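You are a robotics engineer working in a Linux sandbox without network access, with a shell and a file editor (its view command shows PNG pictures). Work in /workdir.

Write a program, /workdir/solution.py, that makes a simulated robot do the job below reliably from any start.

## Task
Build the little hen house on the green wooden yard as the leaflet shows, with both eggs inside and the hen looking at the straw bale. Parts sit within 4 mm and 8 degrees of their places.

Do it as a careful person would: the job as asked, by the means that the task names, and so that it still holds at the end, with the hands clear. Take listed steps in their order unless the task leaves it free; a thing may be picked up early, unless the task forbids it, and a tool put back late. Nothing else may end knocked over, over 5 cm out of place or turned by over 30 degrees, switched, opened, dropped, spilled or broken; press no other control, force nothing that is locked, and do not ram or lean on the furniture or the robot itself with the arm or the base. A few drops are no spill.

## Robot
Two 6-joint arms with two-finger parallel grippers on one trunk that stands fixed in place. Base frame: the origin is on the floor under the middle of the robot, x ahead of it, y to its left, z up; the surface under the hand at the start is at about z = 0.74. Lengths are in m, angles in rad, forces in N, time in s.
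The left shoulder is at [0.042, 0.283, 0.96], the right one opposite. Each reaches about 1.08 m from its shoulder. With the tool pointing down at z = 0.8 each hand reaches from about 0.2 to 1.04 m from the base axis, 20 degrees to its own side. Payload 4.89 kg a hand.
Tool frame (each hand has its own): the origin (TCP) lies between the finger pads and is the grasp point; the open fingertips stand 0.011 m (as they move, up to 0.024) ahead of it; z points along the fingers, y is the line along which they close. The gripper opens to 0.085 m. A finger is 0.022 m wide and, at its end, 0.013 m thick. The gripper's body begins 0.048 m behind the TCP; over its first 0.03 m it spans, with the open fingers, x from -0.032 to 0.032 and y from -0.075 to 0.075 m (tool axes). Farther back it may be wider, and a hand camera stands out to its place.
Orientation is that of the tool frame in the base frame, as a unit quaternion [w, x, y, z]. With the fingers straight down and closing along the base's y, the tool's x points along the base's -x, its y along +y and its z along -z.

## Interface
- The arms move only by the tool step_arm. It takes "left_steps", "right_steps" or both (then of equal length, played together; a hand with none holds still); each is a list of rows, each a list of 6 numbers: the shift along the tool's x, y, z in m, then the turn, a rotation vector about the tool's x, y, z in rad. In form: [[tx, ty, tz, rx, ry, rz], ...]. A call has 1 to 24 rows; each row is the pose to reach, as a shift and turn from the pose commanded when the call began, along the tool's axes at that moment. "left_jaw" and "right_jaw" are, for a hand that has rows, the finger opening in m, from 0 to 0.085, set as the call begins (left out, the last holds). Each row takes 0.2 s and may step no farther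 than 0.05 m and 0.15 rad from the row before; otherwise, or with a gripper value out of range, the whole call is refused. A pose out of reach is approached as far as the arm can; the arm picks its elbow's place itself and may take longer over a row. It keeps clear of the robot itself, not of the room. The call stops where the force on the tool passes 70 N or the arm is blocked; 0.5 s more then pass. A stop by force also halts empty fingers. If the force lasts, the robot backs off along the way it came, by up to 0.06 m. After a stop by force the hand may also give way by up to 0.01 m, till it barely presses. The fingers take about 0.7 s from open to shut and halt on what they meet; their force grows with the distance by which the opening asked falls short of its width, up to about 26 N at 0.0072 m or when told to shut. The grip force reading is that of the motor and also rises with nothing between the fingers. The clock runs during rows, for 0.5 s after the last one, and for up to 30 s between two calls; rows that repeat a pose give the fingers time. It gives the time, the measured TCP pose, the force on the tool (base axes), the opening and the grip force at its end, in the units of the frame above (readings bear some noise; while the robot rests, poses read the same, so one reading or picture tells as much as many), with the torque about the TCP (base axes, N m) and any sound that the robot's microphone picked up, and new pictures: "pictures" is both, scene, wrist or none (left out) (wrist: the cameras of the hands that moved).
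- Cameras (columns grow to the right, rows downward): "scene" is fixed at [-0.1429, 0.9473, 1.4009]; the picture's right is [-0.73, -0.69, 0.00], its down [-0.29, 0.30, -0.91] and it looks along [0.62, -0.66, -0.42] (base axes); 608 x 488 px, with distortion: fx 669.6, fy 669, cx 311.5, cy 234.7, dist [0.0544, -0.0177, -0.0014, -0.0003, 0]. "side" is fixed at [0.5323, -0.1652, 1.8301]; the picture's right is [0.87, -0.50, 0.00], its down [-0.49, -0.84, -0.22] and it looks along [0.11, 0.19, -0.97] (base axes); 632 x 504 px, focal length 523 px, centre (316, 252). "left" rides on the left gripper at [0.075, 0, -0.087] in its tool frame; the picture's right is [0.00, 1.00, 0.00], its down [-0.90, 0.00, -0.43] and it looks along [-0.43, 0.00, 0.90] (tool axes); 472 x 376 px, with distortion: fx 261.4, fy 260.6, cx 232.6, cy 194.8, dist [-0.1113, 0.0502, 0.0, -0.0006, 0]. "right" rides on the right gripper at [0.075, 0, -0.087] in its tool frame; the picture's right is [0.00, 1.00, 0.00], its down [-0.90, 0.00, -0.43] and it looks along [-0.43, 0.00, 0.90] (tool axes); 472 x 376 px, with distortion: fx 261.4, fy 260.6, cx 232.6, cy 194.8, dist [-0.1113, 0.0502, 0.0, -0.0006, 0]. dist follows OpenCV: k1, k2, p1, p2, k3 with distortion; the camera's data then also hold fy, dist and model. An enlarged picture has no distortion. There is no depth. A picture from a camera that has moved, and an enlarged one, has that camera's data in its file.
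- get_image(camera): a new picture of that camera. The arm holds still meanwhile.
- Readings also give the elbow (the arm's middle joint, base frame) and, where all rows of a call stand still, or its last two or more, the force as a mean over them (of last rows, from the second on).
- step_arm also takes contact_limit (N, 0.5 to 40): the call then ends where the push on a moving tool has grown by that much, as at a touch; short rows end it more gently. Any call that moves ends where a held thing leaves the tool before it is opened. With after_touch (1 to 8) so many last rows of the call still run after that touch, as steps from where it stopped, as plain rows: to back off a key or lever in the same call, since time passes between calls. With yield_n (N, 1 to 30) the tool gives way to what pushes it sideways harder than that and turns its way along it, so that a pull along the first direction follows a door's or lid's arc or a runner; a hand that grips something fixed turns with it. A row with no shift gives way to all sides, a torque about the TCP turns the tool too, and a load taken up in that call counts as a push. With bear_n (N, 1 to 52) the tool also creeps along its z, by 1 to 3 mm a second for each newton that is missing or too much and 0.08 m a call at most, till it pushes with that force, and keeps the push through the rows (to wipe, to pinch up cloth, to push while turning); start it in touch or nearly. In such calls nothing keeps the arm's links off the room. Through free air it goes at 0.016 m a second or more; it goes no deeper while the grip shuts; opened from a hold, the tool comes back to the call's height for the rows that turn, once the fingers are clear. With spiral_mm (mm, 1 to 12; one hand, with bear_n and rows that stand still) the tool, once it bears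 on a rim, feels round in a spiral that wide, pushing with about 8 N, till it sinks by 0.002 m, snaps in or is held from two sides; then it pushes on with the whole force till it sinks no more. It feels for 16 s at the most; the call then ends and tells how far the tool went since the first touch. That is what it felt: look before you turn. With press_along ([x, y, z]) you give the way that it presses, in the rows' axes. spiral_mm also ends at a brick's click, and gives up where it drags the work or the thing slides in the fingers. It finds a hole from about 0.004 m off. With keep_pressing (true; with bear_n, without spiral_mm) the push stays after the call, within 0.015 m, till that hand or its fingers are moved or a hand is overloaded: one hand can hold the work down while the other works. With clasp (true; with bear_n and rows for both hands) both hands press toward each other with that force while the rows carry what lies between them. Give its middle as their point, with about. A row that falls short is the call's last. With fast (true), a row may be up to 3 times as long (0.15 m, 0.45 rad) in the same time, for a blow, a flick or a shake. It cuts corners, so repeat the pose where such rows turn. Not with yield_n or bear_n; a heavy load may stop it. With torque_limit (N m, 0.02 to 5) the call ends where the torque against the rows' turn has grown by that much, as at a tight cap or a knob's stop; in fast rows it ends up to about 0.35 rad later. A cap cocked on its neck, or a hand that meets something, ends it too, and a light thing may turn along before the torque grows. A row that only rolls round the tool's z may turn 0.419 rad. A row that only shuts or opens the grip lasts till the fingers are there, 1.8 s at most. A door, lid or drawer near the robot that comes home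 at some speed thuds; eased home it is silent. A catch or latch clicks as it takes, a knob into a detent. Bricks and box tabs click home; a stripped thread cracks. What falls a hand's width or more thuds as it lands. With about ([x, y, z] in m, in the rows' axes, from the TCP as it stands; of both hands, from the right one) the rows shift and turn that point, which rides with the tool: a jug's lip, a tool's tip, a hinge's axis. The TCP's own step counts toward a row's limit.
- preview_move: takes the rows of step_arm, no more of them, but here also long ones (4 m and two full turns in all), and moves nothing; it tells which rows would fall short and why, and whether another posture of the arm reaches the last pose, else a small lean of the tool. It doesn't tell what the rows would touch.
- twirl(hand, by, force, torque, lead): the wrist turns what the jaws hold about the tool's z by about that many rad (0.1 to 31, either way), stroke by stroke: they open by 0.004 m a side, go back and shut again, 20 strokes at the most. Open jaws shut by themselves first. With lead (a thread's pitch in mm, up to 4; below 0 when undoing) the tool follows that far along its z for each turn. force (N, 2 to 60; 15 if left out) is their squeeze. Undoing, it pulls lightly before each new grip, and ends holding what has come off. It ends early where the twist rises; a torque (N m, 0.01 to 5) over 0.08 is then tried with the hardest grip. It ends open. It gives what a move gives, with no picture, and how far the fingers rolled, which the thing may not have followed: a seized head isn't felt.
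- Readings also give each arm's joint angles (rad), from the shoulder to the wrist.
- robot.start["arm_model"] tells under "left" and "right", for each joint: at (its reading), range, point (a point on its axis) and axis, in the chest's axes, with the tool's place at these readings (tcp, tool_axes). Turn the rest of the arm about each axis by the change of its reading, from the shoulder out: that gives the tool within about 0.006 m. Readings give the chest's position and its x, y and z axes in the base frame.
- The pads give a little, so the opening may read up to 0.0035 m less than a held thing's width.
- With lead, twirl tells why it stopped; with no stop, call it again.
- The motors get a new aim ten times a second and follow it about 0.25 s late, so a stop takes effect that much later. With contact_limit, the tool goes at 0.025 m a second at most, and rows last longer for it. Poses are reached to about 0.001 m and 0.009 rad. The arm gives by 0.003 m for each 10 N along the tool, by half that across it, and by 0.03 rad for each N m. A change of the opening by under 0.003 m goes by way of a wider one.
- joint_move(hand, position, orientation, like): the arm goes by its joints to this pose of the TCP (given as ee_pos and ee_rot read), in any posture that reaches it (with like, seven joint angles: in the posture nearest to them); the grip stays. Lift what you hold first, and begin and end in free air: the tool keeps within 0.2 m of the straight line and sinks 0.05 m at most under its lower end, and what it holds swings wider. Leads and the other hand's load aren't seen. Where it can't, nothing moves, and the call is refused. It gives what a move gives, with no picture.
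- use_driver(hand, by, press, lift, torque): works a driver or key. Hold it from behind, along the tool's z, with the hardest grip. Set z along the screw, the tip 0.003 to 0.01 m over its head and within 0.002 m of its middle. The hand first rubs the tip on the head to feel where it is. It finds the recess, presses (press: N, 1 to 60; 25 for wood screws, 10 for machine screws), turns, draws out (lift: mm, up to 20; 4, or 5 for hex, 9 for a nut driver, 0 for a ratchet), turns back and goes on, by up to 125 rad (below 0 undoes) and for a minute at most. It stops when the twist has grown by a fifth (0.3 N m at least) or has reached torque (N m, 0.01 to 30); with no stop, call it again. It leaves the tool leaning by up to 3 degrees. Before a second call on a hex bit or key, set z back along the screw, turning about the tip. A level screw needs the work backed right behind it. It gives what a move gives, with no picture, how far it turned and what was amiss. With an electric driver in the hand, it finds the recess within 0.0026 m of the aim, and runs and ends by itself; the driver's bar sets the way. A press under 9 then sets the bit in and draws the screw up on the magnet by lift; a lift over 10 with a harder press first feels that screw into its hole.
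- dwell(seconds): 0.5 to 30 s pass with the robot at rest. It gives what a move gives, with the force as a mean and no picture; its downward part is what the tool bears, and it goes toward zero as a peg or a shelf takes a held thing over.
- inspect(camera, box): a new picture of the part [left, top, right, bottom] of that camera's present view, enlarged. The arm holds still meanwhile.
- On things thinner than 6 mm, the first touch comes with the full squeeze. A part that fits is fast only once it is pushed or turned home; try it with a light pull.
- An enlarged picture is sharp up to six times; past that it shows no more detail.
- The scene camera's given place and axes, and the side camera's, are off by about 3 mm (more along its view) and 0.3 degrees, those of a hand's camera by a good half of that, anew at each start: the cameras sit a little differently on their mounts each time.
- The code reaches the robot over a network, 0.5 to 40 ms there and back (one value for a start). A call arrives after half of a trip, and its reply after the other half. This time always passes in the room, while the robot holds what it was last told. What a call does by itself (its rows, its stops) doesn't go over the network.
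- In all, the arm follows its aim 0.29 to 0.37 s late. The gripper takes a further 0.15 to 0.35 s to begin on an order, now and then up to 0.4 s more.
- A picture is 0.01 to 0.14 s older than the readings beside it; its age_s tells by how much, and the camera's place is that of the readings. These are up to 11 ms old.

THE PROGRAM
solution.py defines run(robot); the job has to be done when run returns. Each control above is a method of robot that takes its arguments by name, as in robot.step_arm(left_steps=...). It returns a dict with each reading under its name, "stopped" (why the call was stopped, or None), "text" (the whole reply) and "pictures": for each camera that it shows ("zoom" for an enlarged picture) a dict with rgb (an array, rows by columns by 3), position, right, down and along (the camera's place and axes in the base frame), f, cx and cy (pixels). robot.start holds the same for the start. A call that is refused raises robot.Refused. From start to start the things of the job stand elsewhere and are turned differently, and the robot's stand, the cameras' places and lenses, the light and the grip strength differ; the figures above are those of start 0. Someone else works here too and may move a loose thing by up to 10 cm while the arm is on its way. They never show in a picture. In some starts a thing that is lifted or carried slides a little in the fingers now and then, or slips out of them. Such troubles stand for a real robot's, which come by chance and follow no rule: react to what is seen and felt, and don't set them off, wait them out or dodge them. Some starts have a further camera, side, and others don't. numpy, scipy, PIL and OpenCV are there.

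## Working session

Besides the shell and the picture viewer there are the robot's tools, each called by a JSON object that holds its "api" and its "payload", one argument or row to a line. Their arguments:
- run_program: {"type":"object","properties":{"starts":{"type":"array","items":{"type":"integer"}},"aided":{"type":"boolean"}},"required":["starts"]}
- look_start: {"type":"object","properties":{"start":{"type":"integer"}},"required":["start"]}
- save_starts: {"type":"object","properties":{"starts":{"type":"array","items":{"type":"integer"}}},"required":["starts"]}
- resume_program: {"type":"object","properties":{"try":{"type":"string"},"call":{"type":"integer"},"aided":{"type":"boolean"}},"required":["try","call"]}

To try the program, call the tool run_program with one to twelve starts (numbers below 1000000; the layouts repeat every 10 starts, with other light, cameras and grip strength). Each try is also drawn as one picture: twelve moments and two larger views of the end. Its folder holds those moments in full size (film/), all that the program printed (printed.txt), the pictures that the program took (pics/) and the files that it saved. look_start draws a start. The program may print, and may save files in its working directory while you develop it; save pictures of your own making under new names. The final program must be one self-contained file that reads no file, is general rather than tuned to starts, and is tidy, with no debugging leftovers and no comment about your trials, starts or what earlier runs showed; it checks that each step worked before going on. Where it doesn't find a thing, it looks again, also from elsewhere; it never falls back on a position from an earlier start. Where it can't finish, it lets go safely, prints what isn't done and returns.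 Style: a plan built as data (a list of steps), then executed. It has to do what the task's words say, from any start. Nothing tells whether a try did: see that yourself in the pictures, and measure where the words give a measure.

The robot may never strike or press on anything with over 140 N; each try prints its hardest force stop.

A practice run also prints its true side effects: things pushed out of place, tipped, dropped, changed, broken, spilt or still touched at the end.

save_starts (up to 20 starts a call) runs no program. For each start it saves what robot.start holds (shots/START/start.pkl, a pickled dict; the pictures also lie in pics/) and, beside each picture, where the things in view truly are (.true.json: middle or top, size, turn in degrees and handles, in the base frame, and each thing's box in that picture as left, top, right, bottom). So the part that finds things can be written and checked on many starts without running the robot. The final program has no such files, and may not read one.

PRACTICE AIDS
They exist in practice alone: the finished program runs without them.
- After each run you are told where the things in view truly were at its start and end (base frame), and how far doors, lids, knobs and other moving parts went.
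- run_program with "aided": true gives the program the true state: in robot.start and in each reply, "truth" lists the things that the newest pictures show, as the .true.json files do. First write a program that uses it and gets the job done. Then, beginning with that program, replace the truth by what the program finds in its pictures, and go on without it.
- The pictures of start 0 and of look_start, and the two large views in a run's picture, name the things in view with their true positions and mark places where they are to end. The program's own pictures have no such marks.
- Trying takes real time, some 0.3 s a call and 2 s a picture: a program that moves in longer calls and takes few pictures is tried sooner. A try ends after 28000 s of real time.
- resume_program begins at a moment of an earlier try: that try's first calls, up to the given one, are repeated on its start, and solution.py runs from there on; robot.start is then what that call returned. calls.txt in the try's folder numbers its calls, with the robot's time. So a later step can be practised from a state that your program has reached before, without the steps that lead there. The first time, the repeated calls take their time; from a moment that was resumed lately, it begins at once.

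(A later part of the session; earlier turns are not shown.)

```bash
cd /workdir && cat src/30_vision.py
```

```text
# ---------------------------------------------------------------- pictures

# Typical tints of each colour: (red - green, yellow - blue) as shares of the brightness.
TINTS = {GREEN: [(-0.13, 0.12), (-0.25, 0.2)], BLUE: [(-0.11, -0.14)], GREY: [(0.005, -0.015)],
         WOOD: [(0.03, 0.09), (0.08, 0.125), (0.095, 0.155)], PINK: [(0.14, 0.01), (0.19, 0.025)],
         YELLOW: [(0.02, 0.25), (0.085, 0.26), (0.11, 0.33)], ORANGE: [(0.165, 0.17), (0.18, 0.23), (0.25, 0.28), (0.36, 0.19)]}


def shade_table():
    """For each colour and tint number, how likely the tint is to be that colour. The last number stands for darkness."""
    tints = np.array(list(itertools.product(np.linspace(-0.4, 0.6, 100), repeat=2)))
    apart = np.array([norm(tints[:, None] - TINTS[colour]).min(1) for colour in range(ANY)])
    weight = np.exp((apart.min(0) - apart) / 0.012)
    table = np.c_[weight / weight.sum(0), np.full(ANY, 0.45)]
    return np.vstack([table, np.ones(table.shape[1])]).astype(np.float32)


SHADES = shade_table()
YARD_PAINT = np.array([0.675, 1.0, 0.54])
PALE_WOOD = 0.183   # the two shares of a tint add up to less than this on the kit's wood, and to more on the table's
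DICE = np.random.default_rng(0)


def tint_numbers(rgb):
    red, green, blue = np.moveaxis(rgb, -1, 0)
    total = red + green + blue + 0.03
    a, b = (np.clip((v / total + 0.4) * 99 + 0.5, 0, 99).astype(np.int16) for v in (red - green, (red + green) / 2 - blue))
    return np.where(total < 0.3, 10000, 100 * a + b)


class View:
    """An undistorted picture, where it was taken from (the axes are right, down and along) and the hands at the time."""

    def __init__(self, picture, matrix, camera, hands=(), gains=1.0):
        self.pose, self.camera, self.hands = matrix, camera, list(hands)
        self.f, self.middle = picture['f'], np.array([picture['cx'], picture['cy']]) - 0.5
        self.rgb = np.asarray(picture['rgb'] * (gains / 255), np.float32)
        self.size = np.array(self.rgb.shape[1::-1])
        if picture.get('dist') is not None:
            lens, plain = (np.array([[self.f, 0, self.middle[0]], [0, fy, self.middle[1]], [0, 0, 1]])
                           for fy in (picture['fy'], self.f))
            self.rgb = cv2.undistort(self.rgb, lens, np.array(picture['dist']), None, plain)
        self.rgb = cv2.GaussianBlur(self.rgb, (0, 0), 0.8)

    @property
    def eye(self):
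        return self.pose[:3, 3]

    def scale(self, point):
        """Pixels per metre at a point."""
        return self.f / norm(point - self.eye)

    def project(self, points):
        local = (np.asarray(points) - self.eye) @ self.pose[:3, :3]
        return self.f * local[..., :2] / np.maximum(local[..., 2:], 1e-3) + self.middle

    def rays(self, pixels):
        flat = (np.asarray(pixels) - self.middle) / self.f
        return unit(np.concatenate([flat, np.ones_like(flat[..., :1])], -1)) @ self.pose[:3, :3].T

    def holds(self, pixels, border=0):
        return np.all((pixels >= border) & (pixels <= self.size - 1 - border), axis=-1)

    def sample(self, image, pixels):
        return cv2.remap(image, pixels.astype(np.float32), None, cv2.INTER_LINEAR, borderMode=cv2.BORDER_REPLICATE)

    def lookup(self, image, pixels):
        column, row = np.moveaxis(np.clip(pixels + 0.5, 0, self.size - 1).astype(int), -1, 0)
        return image[row, column]

    def depths(self, things):
        """How far off the given things and the hands are at each pixel."""
        coarse = np.dstack(np.meshgrid(*[np.arange(1.5, length, 4) for length in self.size]))
        depth = cast(things + self.hands, self.eye, self.rays(coarse.reshape(-1, 2)))[0].reshape(coarse.shape[:2])
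        return cv2.resize(np.minimum(depth, 9).astype(np.float32), tuple(self.size), interpolation=cv2.INTER_NEAREST)

    def covered(self, things):
        """The pixels on or next to the given things and the hands."""
        return cv2.dilate((self.depths(things) < 9).astype(np.uint8), np.ones((9, 9))) > 0


def white_balance(views):
    """The gains for red, green and blue under which the yard's paint shows its true colour in some views of it."""
    paint = np.vstack([view.rgb[SHADES[GREEN, tint_numbers(view.rgb)] > 0.9] for view in views])
    return YARD_PAINT / np.median(paint / paint[:, 1:2], axis=0)


def views_of(thing, views):
    return [view for view in views if view.holds(view.project(thing.centre), -0.5 * thing.shape.radius * view.scale(thing.centre))]


# ---------------------------------------------------------------- fitting outlines to pictures

def outline(thing, view, scene, count):
    """Points on a thing's visible edges, their normals in the picture, the colours on either side, and their spacing."""
    eye = apply(inverse(thing.pose), view.eye)
    segments = []
    for solid in thing.shape.solids:
        one, other = (solid.normals @ eye + solid.offsets > 0)[solid.sides.T]
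        sharp = np.einsum('ij,ij->i', *solid.normals[solid.sides.T]) < 0.85
        segments += [solid.edges[(one != other) | (one & sharp)]] + [hole.edges for hole in solid.holes]
    segments = apply(thing.pose, np.concatenate(segments))
    ends = view.project(segments)
    lengths = np.minimum(norm(ends[:, 1] - ends[:, 0]), 2000) + 1e-9
    total = np.cumsum(np.r_[lengths, 0])
    step = max(4.0, total[-1] / count)
    marks = np.arange(step / 2, total[-1], step)
    which = np.searchsorted(total, marks)
    share = ((total[which] - marks) / lengths[which])[:, None]
    points = segments[which, 0] * share + segments[which, 1] * (1 - share)
    normals = unit(ends[which, 1] - ends[which, 0]) @ np.array([[0.0, 1.0], [-1.0, 0.0]])
    inside = view.holds(view.project(points), 6)
    points, normals = points[inside], normals[inside]
    pixels, reach = view.project(points), norm(points - view.eye)
    rays = view.rays(np.vstack([pixels - 1.5 * normals, pixels + 1.5 * normals]))
    seen = cast([thing] + [other for other in scene if other is not thing] + view.hands, view.eye, rays)
    depth, owner, colour, facing = (a.reshape(2, len(points), *a.shape[1:]) for a in seen)
    behind, leeway = np.minimum(depth, 9) - reach, 2 * MM + 8 * reach / view.f
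    own = (owner == 0) & (np.abs(behind) < leeway)
    hits = rays.reshape(facing.shape) * np.minimum(depth, 9)[..., None]
    stepped = np.abs(((hits[0] - hits[1]) * facing).sum(2)).max(0) > 1.5 * MM
    differs = (colour[0] != colour[1]) | ((facing[0] * facing[1]).sum(1) < 0.85) | stepped
    keep = own.any(0) & (behind.min(0) > -leeway) & differs
    return points[keep], normals[keep], colour[:, keep], step


class Edges:
    """How well the picture matches each outline point of a thing, at each offset along the point's normal."""

    def __init__(self, thing, view, scene, search, count=700):
        self.thing, self.view, self.scale = thing, view, view.scale(thing.centre)
        self.points, self.normals, colours, self.spacing = outline(thing, view, scene, count)
        self.local = apply(inverse(view.pose), self.points)
        self.reach = int(np.clip(search * self.scale, 3, 70)) + 4
        self.offsets = np.arange(-self.reach, self.reach + 1)
        self.usable = len(self.points) >= 8
        if not self.usable:
            return
        along = self.normals[:, None, ::-1] * (1, -1)
        pixels = view.project(self.points)[:, None] + self.normals[:, None] * self.offsets[:, None]
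        strip = sum(view.sample(view.rgb, pixels + along * k) for k in (-1.5, 0, 1.5)) / 3
        self.slope = norm(np.gradient(strip, axis=1)) / (strip.mean(2) + 0.25)
        peak = (self.slope >= np.roll(self.slope, 1, 1)) & (self.slope > np.roll(self.slope, -1, 1))
        peak[:, :3] = peak[:, -3:] = False
        self.match = peak * view.holds(pixels) * self.slope ** 2 / (self.slope ** 2 + 0.035 ** 2)
        tints = tint_numbers(strip)
        for here, across, aside in ((colours[0], colours[1], 3), (colours[1], colours[0], -3)):
            beside = np.roll(tints, aside, 1)
            telling = (here == ANY) & ~np.isin(across, (GREY, WOOD, ANY))
            agreement = SHADES[here[:, None], beside] - 0.6 * telling[:, None] * SHADES[across[:, None], beside]
            self.match *= np.minimum(0.25 + 1.2 * agreement, 1)

    def motion(self, frame):
        """Pixels along each normal for a twist of the points, given in a frame."""
        flat = self.local[:, :2] / self.local[:, 2:]
        gradient = np.c_[self.normals, -(self.normals * flat).sum(1)] * self.view.f / self.local[:, 2:]
        gradient = gradient @ self.view.pose[:3, :3].T @ frame[:3, :3]
        return np.c_[gradient, np.cross(apply(inverse(frame), self.points), gradient)]

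    def nearest(self, expected, spread):
        """The offset of the likeliest edge near the expected one, and how far it is to be trusted."""
        likely = self.match / (1 + ((self.offsets - expected[:, None]) / spread) ** 2) ** 2
        rows, best = np.arange(len(likely)), np.clip(likely.argmax(1), 1, 2 * self.reach - 1)
        left, top, right = (self.slope[rows, best + k] for k in (-1, 0, 1))
        fine = np.clip(0.5 * (right - left) / np.maximum(2 * top - left - right, 1e-6), -0.5, 0.5)
        return self.offsets[best] + fine, likely[rows, best]

    def support(self, offsets, spread):
        """The summed match for each row of offsets, where an edge counts within about a spread of pixels."""
        width = max(spread, 1.0)
        blurred = self.match @ np.exp(-0.5 * ((self.offsets[:, None] - self.offsets) / width) ** 2)
        columns = np.clip(offsets + self.reach + 0.5, 0, 2 * self.reach).astype(int)
        return np.minimum(blurred, 1)[np.arange(len(self.points)), columns].sum(1)


@dataclass(eq=False)
class Unknown:
    """A pose to be found. It may differ from its first value by about `slack` along the axes of `frame`."""
    frame: np.ndarray
    slack: np.ndarray
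    things: list = ()
    views: list = ()
    twist: np.ndarray = field(default_factory=lambda: np.zeros(6))

    def advance(self, step):
        self.twist = self.twist + step
        change = pose(step[:3], from_rotvec(step[3:]))
        for thing in self.things:
            thing.pose = squared(self.frame @ change @ inverse(self.frame) @ thing.pose)
        for view in self.views:
            view.pose = view.pose @ change

    def motion(self, edges):
        if edges.thing in self.things:
            return edges.motion(self.frame)
        return -edges.motion(edges.view.pose) if edges.view in self.views else None


def slack(shifts, turns):
    """Likely errors, from mm and degrees."""
    return np.r_[np.broadcast_to(shifts, 3) * MM, np.broadcast_to(turns, 3) * DEG]


def edges_of(things, views, scene, search, count=700):
    every = (Edges(thing, view, scene, search, count) for thing in things for view in views_of(thing, views))
    return [edges for edges in every if edges.usable]


def fit(things, views, scene, unknowns, searches):
    """Adjusts the unknowns till the things' outlines lie on the pictures' edges; searches are in mm."""
    stiffness = np.concatenate([1 / unknown.slack ** 2 for unknown in unknowns])
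    for search in searches:
        blocks = []
        for edges in edges_of(things, views, scene, 2 * search * MM):
            motions = {k: motion for k, unknown in enumerate(unknowns) if (motion := unknown.motion(edges)) is not None}
            blocks.append((edges, [6 * k + i for k in motions for i in range(6)], np.hstack(list(motions.values()))))
        step, so_far = np.zeros(len(stiffness)), np.concatenate([unknown.twist for unknown in unknowns])
        for spread in search * MM * np.geomspace(1, 0.4, 6):
            normal, right = np.diag(stiffness), -stiffness * so_far
            for edges, columns, motion in blocks:
                width = max(spread * edges.scale, 1.0)
                offset, weight = edges.nearest(motion @ step[columns], width)
                weighted = motion.T * (weight / (1 + len(weight) / 60) / (0.3 + 0.25 * width ** 2))
                normal[np.ix_(columns, columns)] += weighted @ motion
                right[columns] += weighted @ offset
            step = np.linalg.solve(normal, right)
        for k, unknown in enumerate(unknowns):
            unknown.advance(step[6 * k:6 * k + 6])


def align(thing, views, scene, unknown):
    """Tries many twists within the unknown's slack, and takes the one under which most outline points meet edges."""
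    span = unknown.slack[:3].max() + unknown.slack[3:].max() * thing.shape.radius * 0.6
    strips = [(edges, edges.motion(unknown.frame)) for edges in edges_of([thing], views, scene, 2.5 * span, 250)]
    count = sum(len(edges.points) for edges, _ in strips) + 1
    twists = np.zeros((1, 6))
    for size in (1, 0.5, 0.25, 0.12):
        twists = np.vstack([twists, twists[DICE.integers(len(twists), size=700)] + DICE.normal(size=(700, 6)) * unknown.slack * size])
        score = sum(edges.support(twists @ motion.T, 0.3 * size * span * edges.scale) for edges, motion in strips) / count
        twists = twists[np.argsort(0.006 * norm(twists / unknown.slack) ** 2 - score)[:25]]
    unknown.advance(twists[0])


@dataclass
class Likeness:
    """share: from 0 to 1, how well the pictures bear a pose out; weight: the mm of outline for it, less those against."""
    share: float
    weight: float

    @property
    def refutes(self):
        return self.share < 0.2 and self.weight < -15


def likeness(thing, views, scene):
    strips = edges_of([thing], views, scene, 2 * MM, 400)
    found = [edges.nearest(np.zeros(len(edges.points)), max(2.0, 0.8 * MM * edges.scale))[1] for edges in strips]
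    if not found:
        return Likeness(0.0, 0.0)
    lengths = np.concatenate([np.full(len(edges.points), edges.spacing / edges.scale / MM) for edges in strips])
    colours, agreement = [], []
    for edges in strips:
        corners = np.clip(edges.view.project(thing.corners), 0, edges.view.size - 1)
        pixels = DICE.uniform(corners.min(0), corners.max(0), (500, 2))
        others = [other for other in scene if other is not thing] + edges.view.hands
        _, owner, colour, _ = cast([thing] + others, edges.view.eye, edges.view.rays(pixels))
        counted = (owner == 0) & (colour != ANY)
        main = SHADES[thing.shape.colour, tint_numbers(edges.view.lookup(edges.view.rgb, pixels))]
        colours += list(colour[counted])
        agreement += list(np.where(colour == thing.shape.colour, main, 1 - main)[counted])
    colours, agreement, found = np.array(colours), np.array(agreement), np.concatenate(found)
    filled = min([(agreement[colours == c].sum() + 5) / ((colours == c).sum() + 5) / (0.85 if c == thing.shape.colour else 0.5)
                  for c in set(colours)] + [1])
    return Likeness(filled * found.sum() / (len(found) + 10), (filled * found - 0.35) @ lengths)


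def measure(thing, views, scene, leeway, axes=np.eye(3)):
    """Corrects a thing's pose from pictures, by about the leeway along the axes at most, and tells how well it then fits."""
    unknown = Unknown(pose(thing.centre, axes), leeway, [thing])
    align(thing, views, scene, unknown)
    fit([thing], views, scene, [unknown], (1.5, 0.7))
    return likeness(thing, views, scene)


# ---------------------------------------------------------------- searching pictures

def flat_guesses(shape, views, scene, centre, extent, yaws):
    """Likely poses of a thing that stands level, from the rim of its face at the height of `centre`."""
    cell, body = 2.5 * MM, shape.solids[0]
    level = 0.0 if shape is LEAFLET else body.high[2]
    grid = centre + np.dstack(np.meshgrid(*[np.arange(-half, half, cell) for half in extent], [0]))
    ways = ring(1, sides=16)
    total, seen = np.zeros((16, *grid.shape[:2]), np.float32), np.full(grid.shape[:2], 0.3, np.float32)
    for view in views:
        pixels = view.project(grid)
        clear = view.holds(pixels, 4) & (view.lookup(view.depths(scene), pixels) > norm(grid - view.eye) - 0.01)
        clear = cv2.erode(clear.astype(np.uint8), np.ones((5, 5)))
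        flat = view.sample(cv2.GaussianBlur(view.rgb, (0, 0), 0.3 * cell * view.f / (view.eye[2] - centre[2])), pixels)
        down, right, _ = np.gradient(flat) / (flat.mean(2, keepdims=True) + 0.25)
        slopes = np.array([norm(right * x + down * y) for x, y in ways[:8]])
        slopes = np.maximum(slopes - np.roll(slopes, 4, 0), 0)
        shade = SHADES[shape.colour, tint_numbers(flat)]
        for k, step in enumerate((2 * ways[:, ::-1]).round().astype(int)):
            inner, outer = np.roll(shade, step, (0, 1)), np.roll(shade, -step, (0, 1))
            total[k] += clear * slopes[k % 8] / (slopes[k % 8] + 0.1) * inner * (1 - outer * (shape.colour != WOOD))
        seen += clear
    evidence = [cv2.GaussianBlur(layer / seen, (0, 0), 0.9) for layer in total]
    rim = []
    for piece in (body, *body.holes):
        for a, b in piece.edges[np.all(np.abs(piece.edges[..., 2] - level) < 1e-6, axis=1)]:
            outward = unit(np.cross(b - a, Z))
            outward *= np.sign(outward @ (a - piece.centre)) * (1 if piece is body else -1)
            count = int(norm(b - a) / (12 * MM))
            rim += [(a + (b - a) * (k + 0.5) / count, outward) for k in range(count)]
    points, normals = np.array(rim).transpose(1, 0, 2)
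    border = int(norm(points).max() / cell) + 2
    evidence, (height, width), peaks = np.pad(evidence, ((0, 0), (border, border), (border, border))), seen.shape, []
    for yaw in yaws:
        steps = (apply(turn(Z, yaw), points) / cell).round().astype(int) + border
        layers = ((heading(normals.T) + yaw) / 22.5).round().astype(int) % 16
        score = sum(evidence[k, y:y + height, x:x + width] for k, (x, y, _) in zip(layers, steps))
        for _ in range(3):
            row, column = np.unravel_index(score.argmax(), score.shape)
            peaks.append((-score[row, column], pose(grid[row, column] - level * Z) @ turn(Z, yaw)))
            cv2.circle(score, (int(column), int(row)), 12, 0, -1)
    return distinct([matrix for _, matrix in sorted(peaks, key=lambda peak: peak[0])], 25 * MM, 15, 4)


def distinct(poses, distance, degrees, count, twins=(np.eye(4),)):
    """The first few of the poses that differ from each other."""
    kept, copies = [], np.zeros((0, 4, 4))
    for matrix in poses:
        cosines = (np.einsum('kij,ij->k', copies[:, :3, :3], matrix[:3, :3]) - 1) / 2
        if not np.any((norm(copies[:, :3, 3] - matrix[:3, 3]) < distance) & (cosines > np.cos(degrees * DEG))):
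            kept.append(matrix)
            copies = np.vstack([copies, matrix @ np.array(twins)])
            if len(kept) == count:
                break
    return kept


class Blots:
    """The patches of a colour in a view that the known things don't account for."""

    def __init__(self, view, colour, scene):
        self.view, self.depth = view, view.depths(scene)
        alike = [thing for thing in scene if any(solid.colour == colour for solid in thing.shape.solids)]
        holders = [thing for thing in alike if thing.shape in SEATS]
        known, on_holder = view.covered([thing for thing in alike if thing not in holders]), view.covered(holders)
        if (on_holder & ~known).any():
            brightness = view.rgb.sum(2)
            known |= on_holder & (brightness < 1.35 * np.median(brightness[on_holder & ~known]))
        coloured = SHADES[colour, tint_numbers(view.rgb)] > 0.5
        if colour == WOOD:
            smooth = cv2.GaussianBlur(view.rgb, (0, 0), 2)
            coloured &= smooth @ (1.5, -0.5, -1) < PALE_WOOD * smooth.sum(2)
            coloured = cv2.morphologyEx(coloured.astype(np.uint8), cv2.MORPH_OPEN, np.ones((7, 7))) > 0
        self.mask, self.unsure = coloured & ~known, coloured & known
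        self.distance = cv2.distanceTransform((~self.mask).astype(np.uint8), cv2.DIST_L2, 3)

    def misfit(self, points, tolerance):
        """From 0 where a point falls on a patch to 1 where it is well off; 0.5 where the view can't tell."""
        pixels, reach = self.view.project(points), norm(points - self.view.eye)
        hidden = ~self.view.holds(pixels) | (self.view.lookup(self.depth, pixels) < reach - 5 * MM)
        off = np.minimum(self.view.lookup(self.distance, pixels) * reach / self.view.f / tolerance, 1)
        return np.where(hidden | self.view.lookup(self.unsure, pixels), np.minimum(off, 0.5), off)

    def patch(self, points):
        """The pixels of the patches that most of the points fall on."""
        labels = cv2.connectedComponents(self.mask.astype(np.uint8))[1]
        pixels = self.view.project(points)
        counts = np.bincount(self.view.lookup(labels, pixels) * self.view.holds(pixels))
        return np.argwhere(np.isin(labels, 1 + np.flatnonzero(counts[1:] > 0.08 * len(points))))[:, ::-1]


def spread_out(points, count):
    """Some of the points, as far from each other as may be."""
    chosen, apart = [], norm(points - points.mean(0))
    for _ in range(min(count, len(points))):
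        chosen.append(points[apart.argmax()])
        apart = np.minimum(apart, norm(points - chosen[-1])) if len(chosen) > 1 else norm(points - chosen[-1])
    return np.array(chosen)


def colour_spots(part, blots, centre, extent):
    """Clouds of points around `centre`, which is at the table's height, where the views agree on the part's colour."""
    points = []
    for blot in blots:
        pixels = np.argwhere(blot.mask)[:, ::-1]
        if len(pixels):
            rays = blot.view.rays(pixels[DICE.integers(len(pixels), size=min(len(pixels), 4000))])
            heights = centre[2] + np.minimum(DICE.exponential(0.04, len(rays)), 0.2)
            points += list(blot.view.eye + rays * ((heights - blot.view.eye[2]) / np.minimum(rays[:, 2], -0.05))[:, None])
    points = np.reshape(points, (-1, 3))
    points = points[np.all(np.abs(points - centre)[:, :2] < extent, axis=1)]
    misfits = np.array([blot.misfit(points, 3 * MM) for blot in blots])
    seen = (misfits < 0.5).sum(0)
    points = points[((misfits == 1).sum(0) <= 0.25 * seen) & (seen >= 2)]
    spots = []
    while len(points) >= 10 and len(spots) < 5:
        near = norm(points - points[DICE.integers(len(points), size=40), None]) < 1.2 * part.radius
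        spots.append(points[near[near.sum(1).argmax()]])
        points = points[norm(points - spots[-1].mean(0)) > 1.3 * part.radius]
    return [spot for spot in spots if len(spot) >= 10]


def resting_turns(part, count):
    """Rotations of a part: half of them lay it on a face of its hull, the others are any at all."""
    hull = ConvexHull(part.corners)
    sides = part.corners[hull.simplices]
    areas = norm(np.cross(sides[:, 1] - sides[:, 0], sides[:, 2] - sides[:, 0]))
    downs = hull.equations[DICE.choice(len(areas), count // 2, p=areas / areas.sum()), :3] + DICE.normal(size=(count // 2, 3)) * 0.03
    lying = from_rotvec(np.outer(DICE.uniform(-np.pi, np.pi, len(downs)), Z)) @ from_rotvec(swing(unit(downs), -Z))
    return np.concatenate([lying, Rotation.random(count // 2, random_state=DICE).as_matrix()])


def colour_guesses(part, blots, spot, floor):
    """Likely poses of a part, lying in any way, that cover a spot of its colour and no more."""
    probes = spread_out(np.vstack([Shape(solid).wire for solid in part.solids if solid.colour == part.colour]), 40) - part.centre
    ways, hull = ring(1, sides=12), part.corners[ConvexHull(part.corners).vertices] - part.centre
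    patches = sorted([(blot, blot.patch(spot)) for blot in blots], key=lambda pair: -len(pair[1]))[:4]
    patches = [(blot, (pixels @ ways.T).max(0)) for blot, pixels in patches if len(pixels)]
    turns = resting_turns(part, 3000)
    centres = spot.mean(0) + DICE.normal(size=(len(turns), 3)) * 0.15 * part.radius
    centres[::2, 2] = floor + 4 * MM - (turns[::2, 2] @ hull.T).min(1)
    for size in (1, 0.7, 0.5, 0.35, 0.25, 0.15, 0.1, 0.0):
        points = centres[:, None] + probes @ turns.transpose(0, 2, 1)
        tolerance = 2 * MM + (0.1 + 0.4 * size) * part.radius
        height = centres[:, 2] + (turns[:, 2] @ hull.T).min(1) - floor
        cost = 20 * np.maximum(-height, 0) + np.maximum(height - 0.01, 0)
        for blot, reach in patches:
            uncovered = (reach - (blot.view.project(points) @ ways.T).max(1)) / blot.view.scale(spot.mean(0))
            cost += (blot.misfit(points, tolerance).mean(1) + 0.5 * np.clip(uncovered / tolerance, 0, 1).mean(1)) / len(patches)
        best = [pose(centres[k], turns[k]) for k in np.argsort(cost)[:500]]
        best = np.array(distinct(best, 0.4 * part.radius, 30, 25, [pose(rotation=twin[:3, :3]) for twin in part.twins]))
        parents = np.r_[np.arange(len(best)), (DICE.uniform(size=1200) ** 1.5 * len(best)).astype(int)]
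        twists = DICE.normal(size=(len(parents), 6)) * size * np.repeat([0.12 * part.radius, 0.2], 3)
        twists[:len(best)] = 0
        centres, turns = best[parents, :3, 3] + twists[:, :3], from_rotvec(twists[:, 3:]) @ best[parents, :3, :3]
    return [matrix @ shift(*-part.centre) for matrix in best[:6]]


def rated(things, views, scene, leeway):
    """The things, each corrected from the pictures, with their likenesses; the best borne out comes first."""
    return sorted([(thing, measure(thing, views, scene, leeway)) for thing in things], key=lambda pair: -pair[1].weight)


def level_candidates(shape, views, scene, centre, extent, yaws):
    """Where a thing that stands level may be, with the face that has its rim at the height of `centre`."""
    leeway = slack(3, 2) if isinstance(shape, Part) else slack((3, 3, 2), (0.01, 0.01, 1.5))
    guesses = flat_guesses(shape, views, scene, centre, extent, yaws)
    return rated([Thing(shape, guess) for guess in guesses], views, scene, leeway)


def loose_candidates(part, views, scene, centre, extent):
    """Where a loose part may be, around a `centre` at the table's height."""
    if part.colour == WOOD:
        lying = level_candidates(part, views, scene, centre + 16 * MM * Z, extent, np.arange(-90, 90, 3))
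        if lying[0][1].share > 0.5:
            return lying
    blots = [Blots(view, part.colour, scene) for view in views]
    guesses = [guess for spot in colour_spots(part, blots, centre, extent)[:3]
               for guess in colour_guesses(part, blots, spot, centre[2])]
    return rated([Thing(part, guess) for guess in guesses], views, scene, slack(1 + 0.04 * part.radius / MM, 7))


def seated_parts(holder, views, scene, stock):
    """Which parts of a stock stand in a holder's slots. They hide each other, so each slot is judged again with the others filled."""
    seats = [Thing(part, holder.pose @ seat) for part, seats in SEATS[holder.shape].items() for seat in seats]
    slots = distinct([shift(*seat.pose[:2, 3]) for seat in seats], 20 * MM, 1, len(seats))
    options = [[seat for seat in seats if norm((seat.pose - slot)[:2, 3]) < 20 * MM] for slot in slots]
    ratings = [[] for _ in slots]
    for index in 2 * list(range(len(slots))):
        others = scene + [rating[0][0] for k, rating in enumerate(ratings) if rating and k != index]
        every = rated(options[index], views, others, slack((1.2, 1.2, 0.6), 1.4))
        options[index] = [thing for thing, seen in every if seen.share > 0.03][:5]
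        ratings[index] = [(thing, seen.weight + 1) for thing, seen in every if seen.share > 0.35]
    best = [[next((pair for pair in rating if pair[0].shape is part), (None, 0)) for part in stock] for rating in ratings]
    chosen = linear_sum_assignment(np.array([[weight for _, weight in row] for row in best]), maximize=True)
    return [best[slot][index][0] for slot, index in zip(*chosen) if best[slot][index][0]]
```

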